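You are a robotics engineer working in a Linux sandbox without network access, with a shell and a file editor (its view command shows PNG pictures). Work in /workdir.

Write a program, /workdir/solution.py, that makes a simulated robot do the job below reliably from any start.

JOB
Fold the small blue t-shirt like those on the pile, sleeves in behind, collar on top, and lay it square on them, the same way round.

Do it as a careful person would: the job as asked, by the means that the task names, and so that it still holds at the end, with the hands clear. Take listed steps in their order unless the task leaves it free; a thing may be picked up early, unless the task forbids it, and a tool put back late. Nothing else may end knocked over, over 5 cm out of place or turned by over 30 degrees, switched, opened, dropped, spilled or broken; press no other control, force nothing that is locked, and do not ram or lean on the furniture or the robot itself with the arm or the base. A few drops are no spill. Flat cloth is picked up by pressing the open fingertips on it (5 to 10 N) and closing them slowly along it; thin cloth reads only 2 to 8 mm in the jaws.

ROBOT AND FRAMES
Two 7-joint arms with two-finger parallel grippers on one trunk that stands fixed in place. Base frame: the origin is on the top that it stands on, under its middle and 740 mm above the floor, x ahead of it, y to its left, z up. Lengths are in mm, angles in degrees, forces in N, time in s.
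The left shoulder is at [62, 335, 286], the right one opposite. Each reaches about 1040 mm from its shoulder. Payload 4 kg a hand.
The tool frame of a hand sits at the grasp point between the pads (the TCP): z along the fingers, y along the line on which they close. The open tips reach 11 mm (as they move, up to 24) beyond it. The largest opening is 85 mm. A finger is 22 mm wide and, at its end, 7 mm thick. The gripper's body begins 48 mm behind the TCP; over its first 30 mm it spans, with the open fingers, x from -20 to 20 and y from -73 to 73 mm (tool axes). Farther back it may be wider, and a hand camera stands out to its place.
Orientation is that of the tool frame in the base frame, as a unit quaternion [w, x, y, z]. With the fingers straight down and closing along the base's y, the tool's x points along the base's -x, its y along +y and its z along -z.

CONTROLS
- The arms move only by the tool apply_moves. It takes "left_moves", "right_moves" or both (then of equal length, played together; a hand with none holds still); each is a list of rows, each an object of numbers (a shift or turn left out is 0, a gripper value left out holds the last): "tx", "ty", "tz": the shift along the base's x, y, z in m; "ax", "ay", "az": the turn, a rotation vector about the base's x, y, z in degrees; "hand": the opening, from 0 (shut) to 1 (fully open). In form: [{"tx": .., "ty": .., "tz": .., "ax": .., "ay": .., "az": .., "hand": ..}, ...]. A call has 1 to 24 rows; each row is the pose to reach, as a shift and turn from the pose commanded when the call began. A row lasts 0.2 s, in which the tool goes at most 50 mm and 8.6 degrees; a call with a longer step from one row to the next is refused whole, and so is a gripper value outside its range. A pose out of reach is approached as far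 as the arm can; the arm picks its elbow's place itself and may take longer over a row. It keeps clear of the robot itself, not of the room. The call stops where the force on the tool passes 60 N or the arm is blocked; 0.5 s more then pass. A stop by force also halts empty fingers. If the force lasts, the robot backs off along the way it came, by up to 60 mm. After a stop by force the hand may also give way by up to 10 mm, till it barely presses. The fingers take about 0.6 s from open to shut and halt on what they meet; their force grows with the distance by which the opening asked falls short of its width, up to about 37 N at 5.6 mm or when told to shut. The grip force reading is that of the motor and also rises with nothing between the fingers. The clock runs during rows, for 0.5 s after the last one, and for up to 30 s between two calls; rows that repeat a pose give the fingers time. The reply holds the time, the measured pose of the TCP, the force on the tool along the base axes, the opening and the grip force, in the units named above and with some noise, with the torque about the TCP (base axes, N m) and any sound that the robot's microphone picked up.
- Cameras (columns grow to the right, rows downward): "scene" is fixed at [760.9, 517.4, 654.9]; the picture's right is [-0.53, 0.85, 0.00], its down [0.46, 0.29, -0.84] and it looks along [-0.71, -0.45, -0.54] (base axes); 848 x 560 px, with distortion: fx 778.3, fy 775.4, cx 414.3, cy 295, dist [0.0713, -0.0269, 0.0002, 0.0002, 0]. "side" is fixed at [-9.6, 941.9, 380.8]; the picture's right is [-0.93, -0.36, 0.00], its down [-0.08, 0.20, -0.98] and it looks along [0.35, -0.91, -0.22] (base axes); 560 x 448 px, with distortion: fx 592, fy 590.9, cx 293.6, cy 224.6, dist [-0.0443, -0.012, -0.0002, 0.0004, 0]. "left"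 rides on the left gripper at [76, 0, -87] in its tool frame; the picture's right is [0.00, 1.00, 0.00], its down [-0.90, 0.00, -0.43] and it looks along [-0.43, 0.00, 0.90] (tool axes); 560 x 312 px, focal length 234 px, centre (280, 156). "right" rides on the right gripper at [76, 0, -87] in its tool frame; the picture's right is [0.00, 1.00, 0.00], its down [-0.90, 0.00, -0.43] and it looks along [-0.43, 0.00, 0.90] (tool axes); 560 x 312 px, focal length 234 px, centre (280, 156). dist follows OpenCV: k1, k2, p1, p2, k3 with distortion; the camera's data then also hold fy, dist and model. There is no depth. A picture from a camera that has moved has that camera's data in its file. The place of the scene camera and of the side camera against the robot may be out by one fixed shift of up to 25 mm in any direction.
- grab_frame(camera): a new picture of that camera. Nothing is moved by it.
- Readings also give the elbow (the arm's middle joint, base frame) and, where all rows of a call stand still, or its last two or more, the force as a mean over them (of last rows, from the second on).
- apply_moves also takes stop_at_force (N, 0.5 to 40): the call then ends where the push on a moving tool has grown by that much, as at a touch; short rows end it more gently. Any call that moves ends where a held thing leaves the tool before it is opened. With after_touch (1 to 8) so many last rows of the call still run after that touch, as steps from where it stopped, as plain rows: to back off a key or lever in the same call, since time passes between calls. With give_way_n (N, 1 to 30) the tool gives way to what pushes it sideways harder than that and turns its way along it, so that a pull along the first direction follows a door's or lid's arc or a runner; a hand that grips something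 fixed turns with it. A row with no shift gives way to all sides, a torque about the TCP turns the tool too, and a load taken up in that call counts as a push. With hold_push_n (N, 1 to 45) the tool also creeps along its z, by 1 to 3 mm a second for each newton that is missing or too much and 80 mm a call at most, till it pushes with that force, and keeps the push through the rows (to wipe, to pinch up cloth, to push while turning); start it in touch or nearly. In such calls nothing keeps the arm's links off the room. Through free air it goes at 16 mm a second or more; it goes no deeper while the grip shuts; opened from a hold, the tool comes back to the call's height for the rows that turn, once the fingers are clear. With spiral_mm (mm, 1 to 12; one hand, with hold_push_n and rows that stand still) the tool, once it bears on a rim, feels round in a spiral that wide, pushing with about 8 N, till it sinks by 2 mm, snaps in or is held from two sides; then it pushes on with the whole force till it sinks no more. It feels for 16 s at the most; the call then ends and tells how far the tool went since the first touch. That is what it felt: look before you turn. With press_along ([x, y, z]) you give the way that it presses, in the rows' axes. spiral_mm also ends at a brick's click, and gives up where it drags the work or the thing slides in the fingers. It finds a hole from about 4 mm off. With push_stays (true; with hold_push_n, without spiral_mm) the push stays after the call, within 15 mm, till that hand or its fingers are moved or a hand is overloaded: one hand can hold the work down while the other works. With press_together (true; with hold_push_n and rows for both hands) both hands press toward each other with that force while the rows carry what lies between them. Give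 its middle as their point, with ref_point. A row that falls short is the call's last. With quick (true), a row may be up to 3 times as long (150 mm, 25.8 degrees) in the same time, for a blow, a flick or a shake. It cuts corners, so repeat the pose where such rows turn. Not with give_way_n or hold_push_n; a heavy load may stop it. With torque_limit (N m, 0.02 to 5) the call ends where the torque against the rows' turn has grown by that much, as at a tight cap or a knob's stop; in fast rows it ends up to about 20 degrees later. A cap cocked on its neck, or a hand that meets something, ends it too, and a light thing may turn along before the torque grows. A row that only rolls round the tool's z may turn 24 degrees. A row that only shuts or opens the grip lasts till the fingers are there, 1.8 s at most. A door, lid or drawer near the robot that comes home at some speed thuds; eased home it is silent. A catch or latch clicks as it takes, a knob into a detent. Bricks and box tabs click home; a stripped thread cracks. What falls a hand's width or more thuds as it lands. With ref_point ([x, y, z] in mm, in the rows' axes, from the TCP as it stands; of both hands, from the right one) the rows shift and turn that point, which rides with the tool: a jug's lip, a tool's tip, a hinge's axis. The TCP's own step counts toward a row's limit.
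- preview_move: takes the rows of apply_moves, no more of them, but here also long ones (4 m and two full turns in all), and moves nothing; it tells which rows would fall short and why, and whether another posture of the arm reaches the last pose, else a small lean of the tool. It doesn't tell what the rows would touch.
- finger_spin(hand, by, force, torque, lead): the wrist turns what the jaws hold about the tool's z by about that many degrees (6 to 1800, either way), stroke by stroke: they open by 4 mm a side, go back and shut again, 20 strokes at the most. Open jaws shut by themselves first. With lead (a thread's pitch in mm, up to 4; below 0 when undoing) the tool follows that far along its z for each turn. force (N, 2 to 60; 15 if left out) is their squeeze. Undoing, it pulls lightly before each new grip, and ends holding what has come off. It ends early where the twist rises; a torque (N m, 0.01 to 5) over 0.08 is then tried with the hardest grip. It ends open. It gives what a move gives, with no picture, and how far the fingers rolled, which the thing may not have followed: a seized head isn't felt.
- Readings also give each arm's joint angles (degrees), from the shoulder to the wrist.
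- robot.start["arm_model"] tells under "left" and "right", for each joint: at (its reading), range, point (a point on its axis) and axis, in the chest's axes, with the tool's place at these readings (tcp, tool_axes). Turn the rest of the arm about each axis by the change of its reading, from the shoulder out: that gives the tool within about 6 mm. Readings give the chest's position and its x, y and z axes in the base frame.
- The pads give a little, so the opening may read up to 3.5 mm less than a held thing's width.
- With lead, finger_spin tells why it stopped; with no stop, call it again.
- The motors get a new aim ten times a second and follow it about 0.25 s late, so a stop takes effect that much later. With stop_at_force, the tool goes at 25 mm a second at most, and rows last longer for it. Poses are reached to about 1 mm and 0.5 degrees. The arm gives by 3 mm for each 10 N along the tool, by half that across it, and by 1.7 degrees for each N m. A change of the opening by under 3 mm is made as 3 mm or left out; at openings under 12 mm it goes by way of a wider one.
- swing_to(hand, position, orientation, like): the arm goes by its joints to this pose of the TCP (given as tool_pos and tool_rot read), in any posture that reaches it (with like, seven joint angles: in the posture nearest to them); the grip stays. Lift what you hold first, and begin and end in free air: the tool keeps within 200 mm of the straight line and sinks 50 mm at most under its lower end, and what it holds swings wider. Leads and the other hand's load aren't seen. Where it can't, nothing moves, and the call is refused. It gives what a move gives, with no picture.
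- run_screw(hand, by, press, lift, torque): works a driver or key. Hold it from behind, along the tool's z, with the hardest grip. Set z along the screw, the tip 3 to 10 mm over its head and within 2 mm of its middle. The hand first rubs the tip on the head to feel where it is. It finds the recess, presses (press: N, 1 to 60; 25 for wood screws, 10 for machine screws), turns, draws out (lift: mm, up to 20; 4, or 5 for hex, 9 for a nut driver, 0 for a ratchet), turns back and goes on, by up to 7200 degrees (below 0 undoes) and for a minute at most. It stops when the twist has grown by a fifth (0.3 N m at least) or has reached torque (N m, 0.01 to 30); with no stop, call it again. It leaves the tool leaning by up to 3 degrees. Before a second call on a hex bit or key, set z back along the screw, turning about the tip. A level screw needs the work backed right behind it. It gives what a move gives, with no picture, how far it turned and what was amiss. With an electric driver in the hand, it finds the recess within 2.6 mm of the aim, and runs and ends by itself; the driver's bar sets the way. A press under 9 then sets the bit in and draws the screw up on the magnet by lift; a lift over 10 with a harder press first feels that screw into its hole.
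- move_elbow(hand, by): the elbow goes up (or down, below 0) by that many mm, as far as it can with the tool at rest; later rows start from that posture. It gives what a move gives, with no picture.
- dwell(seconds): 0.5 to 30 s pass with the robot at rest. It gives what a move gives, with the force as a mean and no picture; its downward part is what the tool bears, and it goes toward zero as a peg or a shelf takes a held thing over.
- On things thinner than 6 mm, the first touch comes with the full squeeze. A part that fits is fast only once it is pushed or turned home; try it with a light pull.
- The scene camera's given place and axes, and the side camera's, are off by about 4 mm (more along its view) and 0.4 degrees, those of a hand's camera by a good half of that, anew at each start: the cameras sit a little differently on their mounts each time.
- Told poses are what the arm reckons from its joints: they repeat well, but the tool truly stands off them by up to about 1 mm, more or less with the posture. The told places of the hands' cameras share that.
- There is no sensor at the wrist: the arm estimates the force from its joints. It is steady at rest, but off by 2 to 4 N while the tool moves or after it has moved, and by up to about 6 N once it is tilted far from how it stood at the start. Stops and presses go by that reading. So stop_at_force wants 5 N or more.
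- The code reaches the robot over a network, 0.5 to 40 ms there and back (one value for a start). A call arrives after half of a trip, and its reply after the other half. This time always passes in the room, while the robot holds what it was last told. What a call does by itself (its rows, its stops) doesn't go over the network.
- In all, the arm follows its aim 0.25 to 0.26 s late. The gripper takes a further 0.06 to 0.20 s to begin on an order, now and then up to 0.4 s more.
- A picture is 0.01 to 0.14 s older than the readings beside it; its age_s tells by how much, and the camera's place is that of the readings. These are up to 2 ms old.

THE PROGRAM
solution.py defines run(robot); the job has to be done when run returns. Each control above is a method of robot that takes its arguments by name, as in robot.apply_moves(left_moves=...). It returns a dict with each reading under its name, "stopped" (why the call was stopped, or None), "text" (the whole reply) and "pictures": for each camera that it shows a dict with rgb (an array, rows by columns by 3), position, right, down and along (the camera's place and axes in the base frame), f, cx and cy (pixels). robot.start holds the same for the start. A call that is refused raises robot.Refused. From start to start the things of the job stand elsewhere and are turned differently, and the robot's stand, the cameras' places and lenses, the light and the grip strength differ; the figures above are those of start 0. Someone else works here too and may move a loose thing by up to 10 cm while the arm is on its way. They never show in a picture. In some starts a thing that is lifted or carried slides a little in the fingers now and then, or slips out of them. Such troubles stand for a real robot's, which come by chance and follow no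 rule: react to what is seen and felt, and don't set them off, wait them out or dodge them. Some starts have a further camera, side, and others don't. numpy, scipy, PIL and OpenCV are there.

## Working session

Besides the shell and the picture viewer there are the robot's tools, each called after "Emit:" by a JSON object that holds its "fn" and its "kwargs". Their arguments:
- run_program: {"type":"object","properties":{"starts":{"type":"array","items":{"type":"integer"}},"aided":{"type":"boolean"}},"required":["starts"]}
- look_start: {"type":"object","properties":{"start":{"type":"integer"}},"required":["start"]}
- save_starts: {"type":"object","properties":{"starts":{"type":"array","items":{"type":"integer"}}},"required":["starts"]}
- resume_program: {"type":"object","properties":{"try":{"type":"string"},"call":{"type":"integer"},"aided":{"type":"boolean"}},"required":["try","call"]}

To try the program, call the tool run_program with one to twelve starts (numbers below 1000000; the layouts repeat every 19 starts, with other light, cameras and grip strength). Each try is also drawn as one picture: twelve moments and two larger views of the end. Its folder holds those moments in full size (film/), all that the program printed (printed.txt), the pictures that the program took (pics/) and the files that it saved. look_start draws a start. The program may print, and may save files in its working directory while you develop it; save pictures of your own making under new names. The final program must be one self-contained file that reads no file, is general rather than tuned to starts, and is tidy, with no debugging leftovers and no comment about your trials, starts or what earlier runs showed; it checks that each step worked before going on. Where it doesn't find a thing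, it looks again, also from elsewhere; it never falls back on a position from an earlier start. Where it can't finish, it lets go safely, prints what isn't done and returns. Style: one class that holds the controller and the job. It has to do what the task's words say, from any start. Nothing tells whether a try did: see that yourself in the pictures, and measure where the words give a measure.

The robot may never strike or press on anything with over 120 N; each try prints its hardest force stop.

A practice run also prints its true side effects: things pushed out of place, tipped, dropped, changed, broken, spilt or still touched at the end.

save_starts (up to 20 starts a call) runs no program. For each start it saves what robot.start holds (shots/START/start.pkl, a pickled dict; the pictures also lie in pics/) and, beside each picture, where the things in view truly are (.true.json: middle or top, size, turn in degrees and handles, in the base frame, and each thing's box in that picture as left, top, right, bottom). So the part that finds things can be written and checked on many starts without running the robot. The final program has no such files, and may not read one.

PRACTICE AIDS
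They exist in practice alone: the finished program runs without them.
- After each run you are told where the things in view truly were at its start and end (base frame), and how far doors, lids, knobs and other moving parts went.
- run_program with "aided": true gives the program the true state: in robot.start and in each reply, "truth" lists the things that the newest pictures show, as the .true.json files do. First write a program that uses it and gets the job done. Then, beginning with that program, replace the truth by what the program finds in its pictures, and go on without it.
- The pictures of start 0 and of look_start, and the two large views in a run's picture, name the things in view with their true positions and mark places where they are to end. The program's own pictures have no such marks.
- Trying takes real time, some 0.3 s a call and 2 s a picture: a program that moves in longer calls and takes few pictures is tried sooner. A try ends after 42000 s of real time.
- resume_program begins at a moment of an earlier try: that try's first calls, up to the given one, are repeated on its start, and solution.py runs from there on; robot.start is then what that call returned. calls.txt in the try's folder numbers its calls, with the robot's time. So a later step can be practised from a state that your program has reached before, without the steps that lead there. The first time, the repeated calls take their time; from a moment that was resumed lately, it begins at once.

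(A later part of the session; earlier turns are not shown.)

View /workdir/pics/m.png

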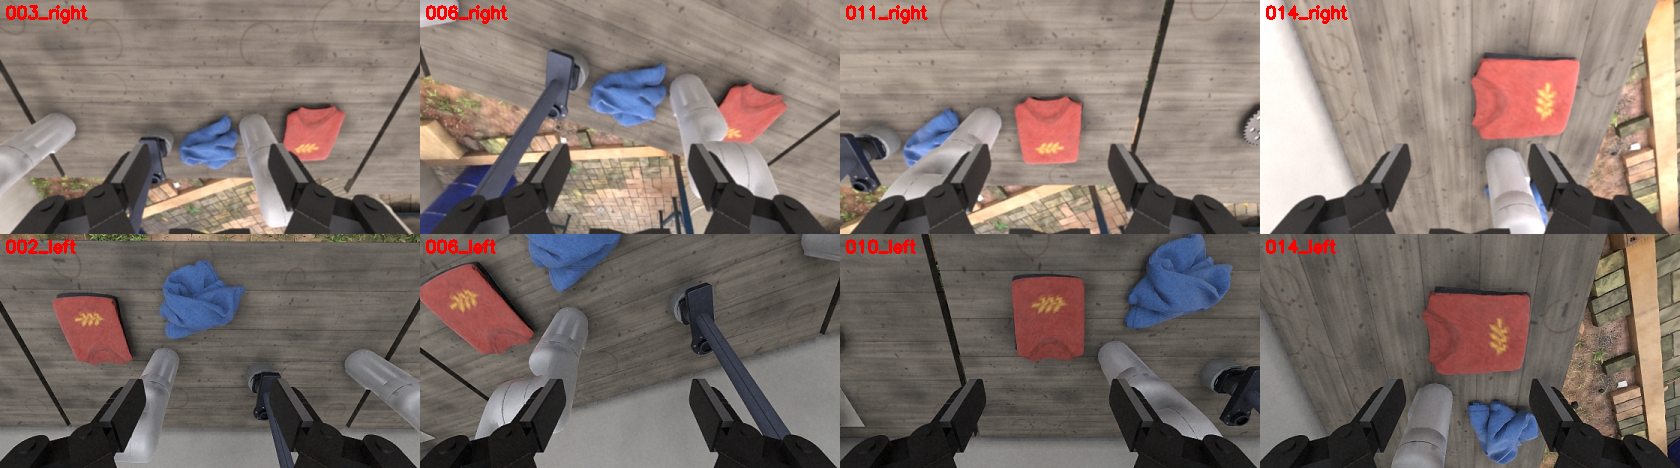

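```bash
cd /workdir; ls; cat dev/core2.py; ls runs
```

```text
dev
pics
runs
shots
solution.py
start0
import time
import numpy as np, cv2
from scipy.spatial.transform import Rotation as Rot

SIDE = {'left': 1, 'right': -1}
OTHER = {'left': 'right', 'right': 'left'}
X0, X1, Y0, Y1, RES = -250, 650, -750, 750, 2.0

def unit(a):
    a = np.radians(a); return np.array([np.cos(a), np.sin(a)])
def heading(v): return float(np.degrees(np.arctan2(v[1], v[0])))
def wrap(a): return (a + 180) % 360 - 180
def tip(w): return 24 - 57 + np.sqrt(57 ** 2 - (w / 2 - 6.2) ** 2)

class Core:
    def __init__(self, robot):
        self.robot = robot; self.last = robot.start; self.t0 = time.time(); self.truth = None
        self.foot = {h: np.array([60., 330. * SIDE[h]]) for h in SIDE}
        self.cmd = {h: self.measured(h) for h in SIDE}
        self.width = {h: self.last[h + '_width'] if self.last[h + '_grasp_force'] < 15 else 0 for h in SIDE}
        self.note(robot.start); self.model = robot.start['arm_model']
    def note(self, r):
        for t in r.get('truth') or []:
            if 'blue' in t['name']: self.truth = t
    def measured(self, h):
        w, x, y, z = self.last[h + '_tool_rot']
        return np.array(self.last[h + '_tool_pos'], float), Rot.from_quat([x, y, z, w])
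    def azimuth(self, h, p): return heading(np.asarray(p[:2]) - self.foot[h])
    def lean(self, h, p, want=0.):
        r = np.linalg.norm(np.asarray(p[:2]) - self.foot[h])
        a = np.radians(np.arange(-45, 91, .5))
        wr, wz = r - 310 * np.sin(a), p[2] + 310 * np.cos(a) - 286
        d = np.hypot(wr, wz)
        fore = np.arctan2(wz, wr) - np.arccos(np.clip((d * d + 314 ** 2 - 421 ** 2) / (2 * d * 314), -1, 1))
        bend = np.degrees(fore - a) + 90
        bad = np.maximum(265 - d, 0) + np.maximum(d - 705, 0) + 4 * np.maximum(abs(bend) - 108, 0) + np.maximum(90 - wr, 0)
        return float(np.degrees(a[np.argmin(bad * 10 + abs(np.degrees(a) - want))]))
    def pose(self, h, p, cam, lean=0., tilt=None, w=None):
        """state vector: x y z cam tiltx tilty width"""
        if tilt is None: tilt = self.lean(h, p, lean) * unit(self.azimuth(h, p))
        az = self.azimuth(h, p)
        return np.r_[p, az + wrap(cam - az), tilt, np.nan if w is None else w]
    @staticmethod
    def rotation(s):
        return Rot.from_rotvec([s[5], -s[4], 0], degrees=True) * Rot.from_euler('xz', [180, s[3]], degrees=True)
    def state(self, h):
        p, R = self.cmd[h]
        z = R.apply([0, 0, 1]); tilt = np.degrees(np.arccos(np.clip(-z[2], -1, 1))) * unit(heading(z))
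        x = (Rot.from_rotvec([tilt[1], -tilt[0], 0], degrees=True).inv() * R).apply([1, 0, 0])
        return self.pose(h, p, heading(x), tilt=tilt, w=self.width[h])
    def go(self, paths, step=45., turn=None, **kw):
        """paths: hand -> list of states (equal length). step: mm per row (number or list)"""
        n = len(next(iter(paths.values())))
        steps = np.broadcast_to(step, n)
        turn = turn or 20.
        at = {h: self.state(h) for h in paths}; rows = {h: [] for h in paths}
        for i in range(n):
            k = 1; goal = {}
            for h in paths:
                g = goal[h] = np.where(np.isnan(paths[h][i]), at[h], paths[h][i]); d = g - at[h]
                k = max(k, np.linalg.norm(d[:3]) / steps[i], np.linalg.norm(d[3:6]) / turn)
            k = int(np.ceil(k - 1e-6))
            for h in paths:
                rows[h] += [np.r_[(at[h] + (goal[h] - at[h]) * j / k)[:6], goal[h][6]] for j in range(1, k + 1)]
            at = goal
        total = len(next(iter(rows.values())))
        for i in range(0, total, 24):
            if not self.play({h: r[i:i + 24] for h, r in rows.items()}, **kw): return False
        return True
    def encode(self, rows):
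        args = {}; quick = False
        for h, rs in rows.items():
            p0, R0 = self.cmd[h]; out = []; pp, Rp, w = p0, R0, self.width[h]
            for s in rs:
                R = self.rotation(s)
                row = dict(zip(('tx', 'ty', 'tz', 'ax', 'ay', 'az'), map(float, np.r_[(s[:3] - p0) / 1000, (R * R0.inv()).as_rotvec(degrees=True)])))
                if s[6] != w: row['hand'] = float(np.clip(s[6] / 85, 0, 1)); w = s[6]
                quick |= bool(np.linalg.norm(s[:3] - pp) > 49.5 or np.degrees((R * Rp.inv()).magnitude()) > 8.5)
                pp, Rp = s[:3], R; out.append(row)
            args[h + '_moves'] = out
        return args, quick
    def play(self, rows, **kw):
        args, quick = self.encode(rows)
        if quick: kw['quick'] = True
        t, c = time.time(), self.last['clock']
        self.last = r = self.robot.apply_moves(**args, **kw)
        ok = not r['stopped']; self.note(r)
        print(f"[{r['clock']:.1f}] rows {len(next(iter(rows.values())))} q{int(quick)} sim {r['clock'] - c:.1f} real {time.time() - t:.0f} tot {time.time() - self.t0:.0f}", r['stopped'] or '')
        for h, rs in rows.items():
            self.width[h] = rs[-1][6]
            p, R = self.measured(h); want = rs[-1][:3], self.rotation(rs[-1])
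            off = np.linalg.norm(p - want[0]) > 8 or np.degrees((R * want[1].inv()).magnitude()) > 3
            short = f'{h} hand out of reach' in r['text']
            self.cmd[h] = (p, R) if r['stopped'] or off or short else want
            ok &= not off
            print('    ', h, np.round(rs[-1]), '->', p, 'F', r[h + '_wrist_force'], 'w', r[h + '_width'], 'q', np.round(r[h + '_joint angles']).astype(int).tolist(), 'el', np.round(r[h + '_elbow']))
        for l in r['text'].split('\n'):
            if not l.startswith(('left_', 'right_', 'chest', 'clock', 'stopped', 'hardest', 'stops so')) and 'joints allow' not in l: print('     !', l)
        return ok
    def chain(self, h, q):
        """joint points, joint axes, tcp, tool rotation"""
        m = self.model[h]; R = np.eye(3); t = np.array(self.last['chest position'], float); pts, axes = [], []
        for p, a, d in zip(np.array(m['point']), np.array(m['axis']), np.radians(np.asarray(q) - m['at'])):
            pts.append(R @ p + t); axes.append(R @ a)
            Q = cv2.Rodrigues(a / np.linalg.norm(a) * d)[0]
            t = t + R @ (p - Q @ p); R = R @ Q
        return np.array(pts), np.array(axes), R @ m['tcp'] + t, R @ np.array(m['tool_axes']).T
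    def posture(self, h, s):
        R = self.rotation(s).as_matrix(); wrist = s[:3] - 310 * R[:, 2]
        az = self.azimuth(h, wrist)
        q = np.array([-SIDE[h] * az, 20, 0, 110, 0, 50, SIDE[h] * wrap(s[3] - az) * -1], float)
        free = [0, 1, 3, 4, 5, 6]
        for _ in range(40):
            pts, axes, p, Q = self.chain(h, q)
            e = np.r_[(s[:3] - p) / 300, cv2.Rodrigues(R @ Q.T)[0].ravel()]
            if np.linalg.norm(e) < 1e-3: break
            J = np.c_[np.cross(axes, p - pts) / 300, axes].T[:, free]
            d = J.T @ np.linalg.solve(J @ J.T + 1e-3 * np.eye(6), e)
            q[free] += np.degrees(d * min(1, .5 / abs(d).max()))
        return wrap(q)
    def swing(self, h, s):
        R = self.rotation(s); x, y, z, w = R.as_quat(); q = self.posture(h, s)
        t, c = time.time(), self.last['clock']
        try:
            self.last = r = self.robot.swing_to(hand=h, position=[float(v) for v in s[:3]], orientation=[float(v) for v in (w, x, y, z)], like=[float(v) for v in q])
        except self.robot.Refused as e:
            print('     ! swing refused', h, np.round(s), np.round(q), e)
            return self.go({h: [s]}, step=100)
        self.cmd[h] = self.measured(h) if r['stopped'] else (s[:3], R)
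        print(f"[{r['clock']:.1f}] swing sim {r['clock'] - c:.1f} real {time.time() - t:.0f}", h, np.round(s), '->', r[h + '_tool_pos'], 'like', np.round(q).astype(int).tolist(), 'q', np.round(r[h + '_joint angles']).astype(int).tolist(), r['stopped'] or '')
        return not r['stopped']
    def spheres(self, h, s):
        w = s[6] / 2
        T = np.array([[0, w + 6, 0, 14], [0, -w - 6, 0, 14], [0, w + 12, -55, 24], [0, -w - 12, -55, 24], [0, 0, -115, 45], [-38, 0, -105, 28],
                      [76, 0, -87, 28], [0, 0, -175, 47], [50, 0, -190, 35], [0, 0, -240, 47], [0, 0, -310, 55]], float)
        return np.c_[self.rotation(s).apply(T[:, :3]) + s[:3], T[:, 3]]
    def clearance(self, h, s):
        S = self.spheres(h, s); pts = self.chain(h, self.posture(h, s))[0]
        arm = np.c_[np.linspace(pts[3], pts[5], 6), np.full(6, 55)]
        best = 1e9
        for a, b, r, own in ([[0, 0, 0], [0, 0, 50], 52, 0], [[-75, 0, 90], [45, 0, 90], 42, 0], [[0, 0, 100], [-190, 0, 800], 22, 0],
                        *[[np.r_[self.foot[k], 0], np.r_[self.foot[k], 290], 52, k == h] for k in SIDE]):
            T = S if own else np.r_[S, arm]; a = np.array(a, float); d = np.array(b) - a
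            t = np.clip((T[:, :3] - a) @ d / (d @ d), 0, 1)
            best = min(best, (np.linalg.norm(T[:, :3] - a - t[:, None] * d, axis=1) - r - T[:, 3]).min())
        return best
    def picture(self, cam):
        r = self.robot.grab_frame(camera=cam); self.note(r)
        return r['pictures'][cam]
    def tell(self):
        t = self.truth
        if t: print('   TRUTH', t['own_corners'], 'neck', t['neck'], 'open', t['lies_open'], 'top', t['top_z'])
    @staticmethod
    def project(c, P):
        d = np.asarray(P, float) - c['position']; z = np.maximum(d @ c['along'], 1e-3)
        return np.stack([c['cx'] + c['f'] * (d @ c['right']) / z, c['cy'] + c['f'] * (d @ c['down']) / z], -1)
    @staticmethod
    def rays(c, uv):
        uv = np.asarray(uv, float) + .5
        return c['along'] + (uv[..., :1] - c['cx']) / c['f'] * c['right'] + (uv[..., 1:] - c['cy']) / c['f'] * c['down']
    @staticmethod
    def blue(rgb):
        f = cv2.GaussianBlur(rgb.astype(np.float32), (0, 0), .8)
        return ((f[..., 2] - f[..., 0]) / (f[..., 2] + f[..., 0] + 30) > .14).astype(np.uint8)
    def outline(self, c, z=8):
        m = cv2.morphologyEx(self.blue(c['rgb']), cv2.MORPH_OPEN, np.ones((3, 3), np.uint8))
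        k = max(cv2.findContours(m, cv2.RETR_EXTERNAL, cv2.CHAIN_APPROX_NONE)[0], key=cv2.contourArea)[:, 0]
        d = self.rays(c, k)
        if z is None: return d
        return (c['position'] + d * ((z - c['position'][2]) / d[:, 2:]))[:, :2]
    def view(self, h, eye, target, cam=None):
        """state with the camera at eye looking at target, fingers below the axis"""
        eye = np.array(eye, float); a = np.array(target, float) - eye; a /= np.linalg.norm(a)
        up = np.r_[unit(self.azimuth(h, eye) if cam is None else cam), 0.] * -a[2] + np.array([0, 0, 1.]) * np.hypot(*a[:2])
        up -= a * (up @ a); up /= np.linalg.norm(up)
        x = .9025 * up - .4307 * a; z = .4307 * up + .9025 * a
        p = eye - 76 * x + 87 * z
        tilt = np.degrees(np.arccos(-z[2])) * unit(heading(z))
        x0 = Rot.from_rotvec([tilt[1], -tilt[0], 0], degrees=True).inv().apply(x)
        return self.pose(h, p, heading(x0), tilt=tilt, w=85)
    def pinch_path(self, h, xy, cam, w=40, z0=0., press=1.):
        P = lambda z, ww: self.pose(h, np.r_[xy, z], cam, tilt=tilt, w=ww)
        tilt = self.pose(h, np.r_[xy, 22 + z0], cam)[4:6]
        t = np.radians(np.linalg.norm(tilt)); xy = np.asarray(xy) - 22 * np.sin(t) * unit(heading(tilt))
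        Z = lambda ww: z0 + tip(ww) * np.cos(t) - press + 11 * abs(np.sin(np.radians(tilt @ unit(cam)))) + (ww / 2 + 4) * abs(np.sin(np.radians(tilt @ unit(cam + 90))))
        return P(Z(w) + 110, w), [P(Z(w) + 55, w), P(Z(w) + 12, w), P(Z(w), w), P(Z(w / 2), w / 2), P(Z(w / 2), 0)]
002_start1
003_start0
004_start0
004_start8
005_start0
005_start16
005_start17
005_start3
005_start4
005_start9
006_start0
006_start1
006_start10
006_start12
006_start13
006_start14
006_start15
006_start16
006_start2
006_start5
006_start7
006_start8
```

```bash
cd /workdir; cat dev/exp2.py; cat dev/geo.py dev/mont.py dev/fake0.py dev/kin.py
```

```text
import time
import numpy as np, cv2
from scipy.spatial.transform import Rotation as Rot

SIDE = {'left': 1, 'right': -1}
OTHER = {'left': 'right', 'right': 'left'}
X0, X1, Y0, Y1, RES = -250, 650, -750, 750, 2.0

def unit(a):
    a = np.radians(a); return np.array([np.cos(a), np.sin(a)])
def heading(v): return float(np.degrees(np.arctan2(v[1], v[0])))
def wrap(a): return (a + 180) % 360 - 180
def tip(w): return 24 - 57 + np.sqrt(57 ** 2 - (w / 2 - 6.2) ** 2)

class Core:
    def __init__(self, robot):
        self.robot = robot; self.last = robot.start; self.t0 = time.time(); self.truth = None
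        self.foot = {h: np.array([60., 330. * SIDE[h]]) for h in SIDE}
        self.cmd = {h: self.measured(h) for h in SIDE}
        self.width = {h: self.last[h + '_width'] if self.last[h + '_grasp_force'] < 15 else 0 for h in SIDE}
        self.note(robot.start); self.model = robot.start['arm_model']
    def note(self, r):
        for t in r.get('truth') or []:
            if 'blue' in t['name']: self.truth = t
    def measured(self, h):
        w, x, y, z = self.last[h + '_tool_rot']
        return np.array(self.last[h + '_tool_pos'], float), Rot.from_quat([x, y, z, w])
    def azimuth(self, h, p): return heading(np.asarray(p[:2]) - self.foot[h])
    def lean(self, h, p, want=0.):
        r = np.linalg.norm(np.asarray(p[:2]) - self.foot[h])
        a = np.radians(np.arange(-45, 91, .5))
        wr, wz = r - 310 * np.sin(a), p[2] + 310 * np.cos(a) - 286
        d = np.hypot(wr, wz)
        fore = np.arctan2(wz, wr) - np.arccos(np.clip((d * d + 314 ** 2 - 421 ** 2) / (2 * d * 314), -1, 1))
        bend = np.degrees(fore - a) + 90
        bad = np.maximum(265 - d, 0) + np.maximum(d - 705, 0) + 4 * np.maximum(abs(bend) - 108, 0) + np.maximum(90 - wr, 0)
        return float(np.degrees(a[np.argmin(bad * 10 + abs(np.degrees(a) - want))]))
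    def pose(self, h, p, cam, lean=0., tilt=None, w=None):
        """state vector: x y z cam tiltx tilty width"""
        if tilt is None: tilt = self.lean(h, p, lean) * unit(self.azimuth(h, p))
        az = self.azimuth(h, p)
        return np.r_[p, az + wrap(cam - az), tilt, np.nan if w is None else w]
    @staticmethod
    def rotation(s):
        return Rot.from_rotvec([s[5], -s[4], 0], degrees=True) * Rot.from_euler('xz', [180, s[3]], degrees=True)
    def state(self, h):
        p, R = self.cmd[h]
        z = R.apply([0, 0, 1]); tilt = np.degrees(np.arccos(np.clip(-z[2], -1, 1))) * unit(heading(z))
        x = (Rot.from_rotvec([tilt[1], -tilt[0], 0], degrees=True).inv() * R).apply([1, 0, 0])
        return self.pose(h, p, heading(x), tilt=tilt, w=self.width[h])
    def go(self, paths, step=45., turn=None, **kw):
        """paths: hand -> list of states (equal length). step: mm per row (number or list)"""
        n = len(next(iter(paths.values())))
        steps = np.broadcast_to(step, n)
        turn = turn or 20.
        at = {h: self.state(h) for h in paths}; rows = {h: [] for h in paths}
        for i in range(n):
            k = 1; goal = {}
            for h in paths:
                g = goal[h] = np.where(np.isnan(paths[h][i]), at[h], paths[h][i]); d = g - at[h]
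                k = max(k, np.linalg.norm(d[:3]) / steps[i], np.linalg.norm(d[3:6]) / turn)
            k = int(np.ceil(k - 1e-6))
            for h in paths:
                rows[h] += [np.r_[(at[h] + (goal[h] - at[h]) * j / k)[:6], goal[h][6]] for j in range(1, k + 1)]
            at = goal
        total = len(next(iter(rows.values())))
        for i in range(0, total, 24):
            if not self.play({h: r[i:i + 24] for h, r in rows.items()}, **kw): return False
        return True
    def encode(self, rows):
        args = {}; quick = False
        for h, rs in rows.items():
            p0, R0 = self.cmd[h]; out = []; pp, Rp, w = p0, R0, self.width[h]
            for s in rs:
                R = self.rotation(s)
                row = dict(zip(('tx', 'ty', 'tz', 'ax', 'ay', 'az'), map(float, np.r_[(s[:3] - p0) / 1000, (R * R0.inv()).as_rotvec(degrees=True)])))
                if s[6] != w: row['hand'] = float(np.clip(s[6] / 85, 0, 1)); w = s[6]
                quick |= bool(np.linalg.norm(s[:3] - pp) > 49.5 or np.degrees((R * Rp.inv()).magnitude()) > 8.5)
                pp, Rp = s[:3], R; out.append(row)
            args[h + '_moves'] = out
        return args, quick
    def play(self, rows, **kw):
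        args, quick = self.encode(rows)
        if quick: kw['quick'] = True
        t, c = time.time(), self.last['clock']
        self.last = r = self.robot.apply_moves(**args, **kw)
        ok = not r['stopped']; self.note(r)
        print(f"[{r['clock']:.1f}] rows {len(next(iter(rows.values())))} q{int(quick)} sim {r['clock'] - c:.1f} real {time.time() - t:.0f} tot {time.time() - self.t0:.0f}", r['stopped'] or '')
        for h, rs in rows.items():
            self.width[h] = rs[-1][6]
            p, R = self.measured(h); want = rs[-1][:3], self.rotation(rs[-1])
            off = np.linalg.norm(p - want[0]) > 8 or np.degrees((R * want[1].inv()).magnitude()) > 3
            short = f'{h} hand out of reach' in r['text']
            self.cmd[h] = (p, R) if r['stopped'] or off or short else want
            ok &= not off
            print('    ', h, np.round(rs[-1]), '->', p, 'F', r[h + '_wrist_force'], 'w', r[h + '_width'], 'q', np.round(r[h + '_joint angles']).astype(int).tolist(), 'el', np.round(r[h + '_elbow']))
        for l in r['text'].split('\n'):
            if not l.startswith(('left_', 'right_', 'chest', 'clock', 'stopped', 'hardest', 'stops so')) and 'joints allow' not in l: print('     !', l)
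        return ok
    def chain(self, h, q):
        """joint points, joint axes, tcp, tool rotation"""
        m = self.model[h]; R = np.eye(3); t = np.array(self.last['chest position'], float); pts, axes = [], []
        for p, a, d in zip(np.array(m['point']), np.array(m['axis']), np.radians(np.asarray(q) - m['at'])):
            pts.append(R @ p + t); axes.append(R @ a)
            Q = cv2.Rodrigues(a / np.linalg.norm(a) * d)[0]
            t = t + R @ (p - Q @ p); R = R @ Q
        return np.array(pts), np.array(axes), R @ m['tcp'] + t, R @ np.array(m['tool_axes']).T
    def posture(self, h, s):
        R = self.rotation(s).as_matrix(); wrist = s[:3] - 310 * R[:, 2]
        az = self.azimuth(h, wrist)
        q = np.array([-SIDE[h] * az, 20, 0, 110, 0, 50, SIDE[h] * wrap(s[3] - az) * -1], float)
        free = [0, 1, 3, 4, 5, 6]
        for _ in range(40):
            pts, axes, p, Q = self.chain(h, q)
            e = np.r_[(s[:3] - p) / 300, cv2.Rodrigues(R @ Q.T)[0].ravel()]
            if np.linalg.norm(e) < 1e-3: break
            J = np.c_[np.cross(axes, p - pts) / 300, axes].T[:, free]
            d = J.T @ np.linalg.solve(J @ J.T + 1e-3 * np.eye(6), e)
            q[free] += np.degrees(d * min(1, .5 / abs(d).max()))
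        return wrap(q)
    def swing(self, h, s):
        R = self.rotation(s); x, y, z, w = R.as_quat(); q = self.posture(h, s)
        t, c = time.time(), self.last['clock']
        try:
            self.last = r = self.robot.swing_to(hand=h, position=[float(v) for v in s[:3]], orientation=[float(v) for v in (w, x, y, z)], like=[float(v) for v in q])
        except self.robot.Refused as e:
            print('     ! swing refused', h, np.round(s), np.round(q), e)
            return self.go({h: [s]}, step=100)
        self.cmd[h] = self.measured(h) if r['stopped'] else (s[:3], R)
        print(f"[{r['clock']:.1f}] swing sim {r['clock'] - c:.1f} real {time.time() - t:.0f}", h, np.round(s), '->', r[h + '_tool_pos'], 'like', np.round(q).astype(int).tolist(), 'q', np.round(r[h + '_joint angles']).astype(int).tolist(), r['stopped'] or '')
        return not r['stopped']
    def spheres(self, h, s):
        w = s[6] / 2
        T = np.array([[0, w + 6, 0, 14], [0, -w - 6, 0, 14], [0, w + 12, -55, 24], [0, -w - 12, -55, 24], [0, 0, -115, 45], [-38, 0, -105, 28],
                      [76, 0, -87, 28], [0, 0, -175, 47], [50, 0, -190, 35], [0, 0, -240, 47], [0, 0, -310, 55]], float)
        return np.c_[self.rotation(s).apply(T[:, :3]) + s[:3], T[:, 3]]
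    def clearance(self, h, s):
        S = self.spheres(h, s); pts = self.chain(h, self.posture(h, s))[0]
        arm = np.c_[np.linspace(pts[3], pts[5], 6), np.full(6, 55)]
        best = 1e9
        for a, b, r, own in ([[0, 0, 0], [0, 0, 50], 52, 0], [[-75, 0, 90], [45, 0, 90], 42, 0], [[0, 0, 100], [-190, 0, 800], 22, 0],
                        *[[np.r_[self.foot[k], 0], np.r_[self.foot[k], 290], 52, k == h] for k in SIDE]):
            T = S if own else np.r_[S, arm]; a = np.array(a, float); d = np.array(b) - a
            t = np.clip((T[:, :3] - a) @ d / (d @ d), 0, 1)
            best = min(best, (np.linalg.norm(T[:, :3] - a - t[:, None] * d, axis=1) - r - T[:, 3]).min())
        return best
    def picture(self, cam):
        r = self.robot.grab_frame(camera=cam); self.note(r)
        return r['pictures'][cam]
    def tell(self):
        t = self.truth
        if t: print('   TRUTH', t['own_corners'], 'neck', t['neck'], 'open', t['lies_open'], 'top', t['top_z'])
    @staticmethod
    def project(c, P):
        d = np.asarray(P, float) - c['position']; z = np.maximum(d @ c['along'], 1e-3)
        return np.stack([c['cx'] + c['f'] * (d @ c['right']) / z, c['cy'] + c['f'] * (d @ c['down']) / z], -1)
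    @staticmethod
    def rays(c, uv):
        uv = np.asarray(uv, float) + .5
        return c['along'] + (uv[..., :1] - c['cx']) / c['f'] * c['right'] + (uv[..., 1:] - c['cy']) / c['f'] * c['down']
    @staticmethod
    def blue(rgb):
        f = cv2.GaussianBlur(rgb.astype(np.float32), (0, 0), .8)
        return ((f[..., 2] - f[..., 0]) / (f[..., 2] + f[..., 0] + 30) > .14).astype(np.uint8)
    def outline(self, c, z=8):
        m = cv2.morphologyEx(self.blue(c['rgb']), cv2.MORPH_OPEN, np.ones((3, 3), np.uint8))
        k = max(cv2.findContours(m, cv2.RETR_EXTERNAL, cv2.CHAIN_APPROX_NONE)[0], key=cv2.contourArea)[:, 0]
        d = self.rays(c, k)
        if z is None: return d
        return (c['position'] + d * ((z - c['position'][2]) / d[:, 2:]))[:, :2]
    def view(self, h, eye, target, cam=None):
        """state with the camera at eye looking at target, fingers below the axis"""
        eye = np.array(eye, float); a = np.array(target, float) - eye; a /= np.linalg.norm(a)
        up = np.r_[unit(self.azimuth(h, eye) if cam is None else cam), 0.] * -a[2] + np.array([0, 0, 1.]) * np.hypot(*a[:2])
        up -= a * (up @ a); up /= np.linalg.norm(up)
        x = .9025 * up - .4307 * a; z = .4307 * up + .9025 * a
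        p = eye - 76 * x + 87 * z
        tilt = np.degrees(np.arccos(-z[2])) * unit(heading(z))
        x0 = Rot.from_rotvec([tilt[1], -tilt[0], 0], degrees=True).inv().apply(x)
        return self.pose(h, p, heading(x0), tilt=tilt, w=85)
    def pinch_path(self, h, xy, cam, w=40, z0=0., press=1.):
        P = lambda z, ww: self.pose(h, np.r_[xy, z], cam, tilt=tilt, w=ww)
        tilt = self.pose(h, np.r_[xy, 22 + z0], cam)[4:6]
        t = np.radians(np.linalg.norm(tilt)); xy = np.asarray(xy) - 22 * np.sin(t) * unit(heading(tilt))
        Z = lambda ww: z0 + tip(ww) * np.cos(t) - press + 11 * abs(np.sin(np.radians(tilt @ unit(cam)))) + (ww / 2 + 4) * abs(np.sin(np.radians(tilt @ unit(cam + 90))))
        return P(Z(w) + 110, w), [P(Z(w) + 55, w), P(Z(w) + 12, w), P(Z(w), w), P(Z(w / 2), w / 2), P(Z(w / 2), 0)]

KEEP = np.full(7, np.nan)
def hang_length(b, A, c):
    d = b.outline(c, None); p = b.cmd[A][0]
    n = np.r_[p[:2] - c['position'][:2], 0]
    P = c['position'] + d * ((p - c['position']) @ n / (d @ n))[:, None]
    low = P[np.argmin(P[:, 2])]; print('   lowest', np.round(low)); return min(p[2] - low[2], 520)

def string_out(b, A, L):
    s = SIDE[A]; cam = b.state(A)[3]
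    y1 = min(L - 130, 370); y0 = max(y1 - L - 70, -280)
    b.go({A: [b.pose(A, [250, s * y0, L + 15], cam), b.pose(A, [250, s * (y0 + .4 * (y1 - y0)), L * .72], cam), b.pose(A, [270, s * y1, 50], cam), b.pose(A, [270, s * y1, 50], cam, w=60), b.pose(A, [300, s * (y1 + 20), 200], cam)]}, step=[100, 80, 80, 80, 100])

def side_pose(b, h, x=340, y=330):
    return b.pose(h, [x, SIDE[h] * y, 290], SIDE[h] * 80, tilt=[-8, -55 * SIDE[h]], w=85)

def tip_of(o, far):
    near = o[np.linalg.norm(o - far, axis=1) < 45]; return heading(near.mean(0) - far)

def run(robot):
    b = Core(robot)
    for h in SIDE: b.swing(h, b.view(h, [260, SIDE[h] * 190, 520], [200, SIDE[h] * 150, 0], -SIDE[h] * 50))
    pics = {h: b.picture(h) for h in SIDE}; b.tell()
    o = b.outline(pics['left' if b.truth['centre'][1] > 0 else 'right'], 12); m = cv2.moments(o.astype(np.float32)); c = np.array([m['m10'], m['m01']]) / m['m00']
    d = np.linalg.norm(o - c, axis=1); opts = []
    for i in range(len(o)):
        if d[i] >= d[np.linalg.norm(o - o[i], axis=1) < 40].max():
            inward = tip_of(o, o[i]); xy = o[i] + 14 * unit(inward)
            for h in SIDE:
                r = np.linalg.norm(xy - b.foot[h])
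                for cam in (inward + 90, inward - 90):
                    tw = abs(wrap(cam - b.azimuth(h, xy)))
                    if 170 < r < 720 and tw < 130 and b.clearance(h, b.pose(h, np.r_[xy, 22], cam, w=40)) > 10:
                        opts.append((d[i] - tw * .02 - abs(r - 400) * .01, h, xy, cam))
    _, A, xy, cam = max(opts, key=lambda t: t[0]); B = OTHER[A]; print('first', A, xy, cam)
    b.swing(B, side_pose(b, B, 340, 480))
    up, down = b.pinch_path(A, xy, cam, 40, z0=3)
    b.swing(A, up)
    b.go({A: down + [b.pose(A, np.r_[(xy + c) / 2, 200], cam), b.pose(A, [250, -SIDE[A] * 100, 560], -SIDE[A] * 70)]}, step=[60] * len(down) + [100, 100])
    pic = b.picture(B); b.picture('scene'); b.tell()
    L = hang_length(b, A, pic)
    string_out(b, A, L)
    b.swing(A, side_pose(b, A)); b.swing(B, b.view(B, [260, SIDE[B] * 50, 400], [250, 0, 0], -10 * SIDE[B]))
    pic = b.picture(B); b.tell()
    o = b.outline(pic, 4); far = o[np.argmax(np.linalg.norm(o - [270, SIDE[A] * (L - 130)], axis=1))]
    inward = tip_of(o, far); print('far', far, inward)
    xy = far + 14 * unit(inward); az = b.azimuth(B, xy)
    cam = min((inward + 90, inward - 90), key=lambda a: abs(wrap(a - az)))
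    up, down = b.pinch_path(B, xy, cam, 40, z0=1)
    b.swing(B, up); b.picture(B); s = SIDE[B]
    top = np.array([280, s * 100, 560.])
    b.go({B: down + [b.pose(B, [260, s * 60, 250], cam), b.pose(B, top, -s * 45)]}, step=[60] * len(down) + [100, 80])
    b.picture(A); b.picture('scene'); b.picture(B); b.tell()
    b.go({A: [b.pose(A, [440, -s * 100, 290], -s * 60, tilt=[-28, 45 * s], w=85)]}, step=100); b.picture(A); b.tell()
    b.go({A: [b.pose(A, [280, -s * 130, 290], -s * 90, tilt=[0, 55 * s], w=85)]}, step=100); b.picture(A); b.picture(B); b.tell()
    def other():
        C = np.array(b.truth['own_corners']); k = np.argmin(np.linalg.norm(C - top, axis=1))
        return C[[1, 0, 1, 0][k]]
    turn = wrap(-s * 90 - heading(other() - top)); print('turn', turn)
    camB = -s * 45 + np.clip(turn, -160, 160)
    G = lambda p, w: b.pose(A, p, -s * 90, tilt=[0, 55 * s], w=w)
    b.go({B: [b.pose(B, top, camB)], A: [G([280, -s * 130, other()[2] + 30], 85)]}, step=60, turn=15); b.picture(A); b.tell()
    b.go({A: [KEEP]}); b.picture(A); b.picture(B); b.picture('scene'); b.tell()
    p = other(); u = (top - p) / np.linalg.norm(top - p); g = p + 22 * u + [0, s * 5, 0]
    b.go({A: [G(g + [0, -s * 45, 15], 85), G(g, 85), G(g, 0)]}, step=60); b.picture(A); b.picture('scene'); b.tell()
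    D = np.linalg.norm(g - top); print('D', D)
    camB = b.state(B)[3]; endB = min((-s * 90, s * 90), key=lambda a: abs(a - camB))
    paths = {A: [], B: []}; a0 = np.arctan2(top[2] - g[2], abs(top[1] - g[1])); m0 = (top + g) / 2
    for t in (.33, .67, 1):
        m = m0 + (np.array([280, 0, 440]) - m0) * t; a = a0 * (1 - t); v = np.array([0, s * np.cos(a), np.sin(a)]) * (D - 25 * t) / 2
        paths[B].append(b.pose(B, m + v, camB + (endB - camB) * t)); paths[A].append(b.pose(A, m - v, -s * 90, tilt=[0, 55 * s * (1 - t)]))
    b.go(paths, step=50, turn=15); b.picture('scene'); b.picture(A); b.picture(B); b.tell()
    D -= 25
    I, O = B, A; s = SIDE[I]; camI = 0 if endB == -s * 90 else s * 20
    P = lambda xi, y, z, w=None: {I: b.pose(I, [xi, s * y, z], camI, w=w), O: b.pose(O, [xi + D, s * y, z], 0, w=w)}
    mid = {I: b.pose(I, [265 - D * .354, -s * 130 + s * D * .354, 435], (endB + camI) / 2), O: b.pose(O, [265 + D * .354, -s * 130 - s * D * .354, 435], -s * 45)}
    way = [mid, P(125, -260, 420), P(125, -260, 415), P(115, -40, 235), P(105, 150, 45), P(105, 180, 30), P(105, 180, 30, 45), P(115, 185, 130)]
    b.go({h: [w[h] for w in way] for h in SIDE}, step=55, turn=15); b.tell()
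    b.swing(I, side_pose(b, I, 340, 480))
    b.swing(O, b.view(O, [260, 0, 520], [230, 0, 0], 0)); b.picture(O); b.picture('scene'); b.tell()
    b.swing(O, b.view(O, [260, -s * 90, 330], [240, -s * 90, 0], 0)); b.picture(O)
    print('.\n' * 1500)
import json,cv2,numpy as np
def load(p):
    p=p[:-4] if p.endswith('.png') else p
    c=json.load(open(p+'.json'))
    for k in('position','right','down','along'): c[k]=np.array(c[k],float)
    c['rgb']=cv2.imread(p+'.png')[:,:,::-1].copy(); return c
def project(c,P):
    d=np.asarray(P,float)-c['position']; z=d@c['along']; x=d@c['right']/z; y=d@c['down']/z
    if c.get('dist') is not None:
        k1,k2,p1,p2,k3=c['dist']; r=x*x+y*y; s=1+k1*r+k2*r*r+k3*r**3
        x,y=x*s+2*p1*x*y+p2*(r+2*x*x),y*s+p1*(r+2*y*y)+2*p2*x*y
        x=np.where(r>1,1e4,x)
    x=np.where(z>1,x,1e4)
    return np.stack([c['cx']+c['f']*x,c['cy']+c.get('fy',c['f'])*y],-1)
def ortho(c,z=0,x0=-200,x1=700,y0=-700,y1=700,s=1.):
    X,Y=np.meshgrid(np.arange(x0,x1,s),np.arange(y0,y1,s),indexing='ij')
    uv=project(c,np.stack([X,Y,X*0+z],-1)).astype(np.float32)
    im=cv2.remap(c['rgb'][:,:,::-1],uv[...,0]-.5,uv[...,1]-.5,cv2.INTER_CUBIC)
    return im
def grid(im,x0=-200,x1=700,y0=-700,y1=700,s=1.):
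    for x in range(int(np.ceil(x0/100))*100,x1,100):
        for y in range(int(np.ceil(y0/100))*100,y1,100):
            cv2.drawMarker(im,(int((y-y0)/s),int((x-x0)/s)),(0,255,255),cv2.MARKER_CROSS,8)
        cv2.putText(im,str(x),(2,int((x-x0)/s)+4),0,.45,(0,255,255),1)
    for y in range(int(np.ceil(y0/100))*100,y1,100): cv2.putText(im,str(y),(int((y-y0)/s)-12,12),0,.45,(0,255,255),1)
    return im
import sys,cv2,numpy as np,os
def mont(files,out,cols=2,w=840):
    ims=[]
    for f in files:
        im=cv2.imread(f) if isinstance(f,str) else f
        im=cv2.resize(im,(w,int(im.shape[0]*w/im.shape[1])),interpolation=cv2.INTER_CUBIC if w>im.shape[1] else cv2.INTER_AREA)
        if isinstance(f,str): cv2.putText(im,os.path.basename(f)[:-4],(5,18),0,.55,(0,0,255),2)
        ims.append(im)
    rows=[]
    for r in range(0,len(ims),cols):
        g=ims[r:r+cols]; h=max(i.shape[0] for i in g)
        g=[np.pad(i,((0,h-i.shape[0]),(0,0),(0,0))) for i in g]+[np.zeros((h,w,3),np.uint8)]*(cols-len(g))
        rows.append(np.hstack(g))
    cv2.imwrite(out,np.vstack(rows))
if __name__=='__main__':
    mont(sys.argv[3:],'/workdir/pics/m.png',int(sys.argv[1]),int(sys.argv[2]))
import sys,pickle,numpy as np,importlib
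sys.path.insert(0,'/workdir'); sys.path.insert(0,'/workdir/dev')
import solution as S, kin, geo
from scipy.spatial.transform import Rotation as Rot
np.set_printoptions(suppress=True,linewidth=200)
class R:
    class Refused(Exception): pass
    def __init__(s):
        s.start=pickle.load(open('/workdir/shots/0/start.pkl','rb')); s.d=dict(s.start); s.b=S.Core(s); s.n=0
    def set(s,h,p,Q,q):
        q,e=kin.track(s.b,h,q,p,Q.as_matrix()); x,y,z,w=Q.as_quat()
        if e>2: print('   XXX short',h,p.round(),round(e),q.round())
        s.d.update({h+'_tool_pos':p.round(1),h+'_tool_rot':[w,x,y,z],h+'_joint angles':q})
    def swing_to(s,hand,position,orientation,like):
        s.set(hand,np.array(position),Rot.from_quat(np.roll(orientation,-1)),like); return dict(s.d)
    def apply_moves(s,quick=False,**k):
        for h in S.SIDE:
            p0=np.array(s.d[h+'_tool_pos']); Q0=Rot.from_quat(np.roll(s.d[h+'_tool_rot'],-1))
            for r in k.get(h+'_moves',[]):
                s.set(h,p0+1000*np.array([r['tx'],r['ty'],r['tz']]),Rot.from_rotvec([r['ax'],r['ay'],r['az']],degrees=True)*Q0,s.d[h+'_joint angles'])
        return dict(s.d)
    def grab_frame(s,camera):
        f=(['002_left','003_right','034_right','024_left']+['024_left']*50)[s.n]; s.n+=1
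        return dict(s.d,pictures={camera:geo.load('/workdir/runs/004_start0/pics/'+f)},truth=[dict(name='blue',centre=[1,1,1],own_corners=[[280,100,540],[370,60,285],[0,0,0],[0,0,0]],neck=0,lies_open=0,top_z=0)])
S.hang_length=lambda *a:490
S.run(R())
"""rough emulation of the Cartesian controller, for checking paths offline"""
import numpy as np, cv2, pickle
LO=np.array([-175,-126,-175,2,-175,-117,-175.]); HI=np.array([175,126,175,145,175,117,175.])
def track(b,h,q,p,R):
    q=np.array(q,float)
    for _ in range(60):
        pts,axes,t,Q=b.chain(h,q)
        e=np.r_[(p-t)/300,cv2.Rodrigues(R@Q.T)[0].ravel()]
        if np.linalg.norm(e)<5e-4: break
        J=np.c_[np.cross(axes,t-pts)/300,axes].T
        for k in range(2):
            d=J.T@np.linalg.solve(J@J.T+1e-3*np.eye(6),e)
            J[:,((q>=HI)&(d>0))|((q<=LO)&(d<0))]=0
        q=np.clip(q+np.degrees(d*min(1,.1/abs(d).max())),LO,HI)
    return q,np.linalg.norm(e)*300
```

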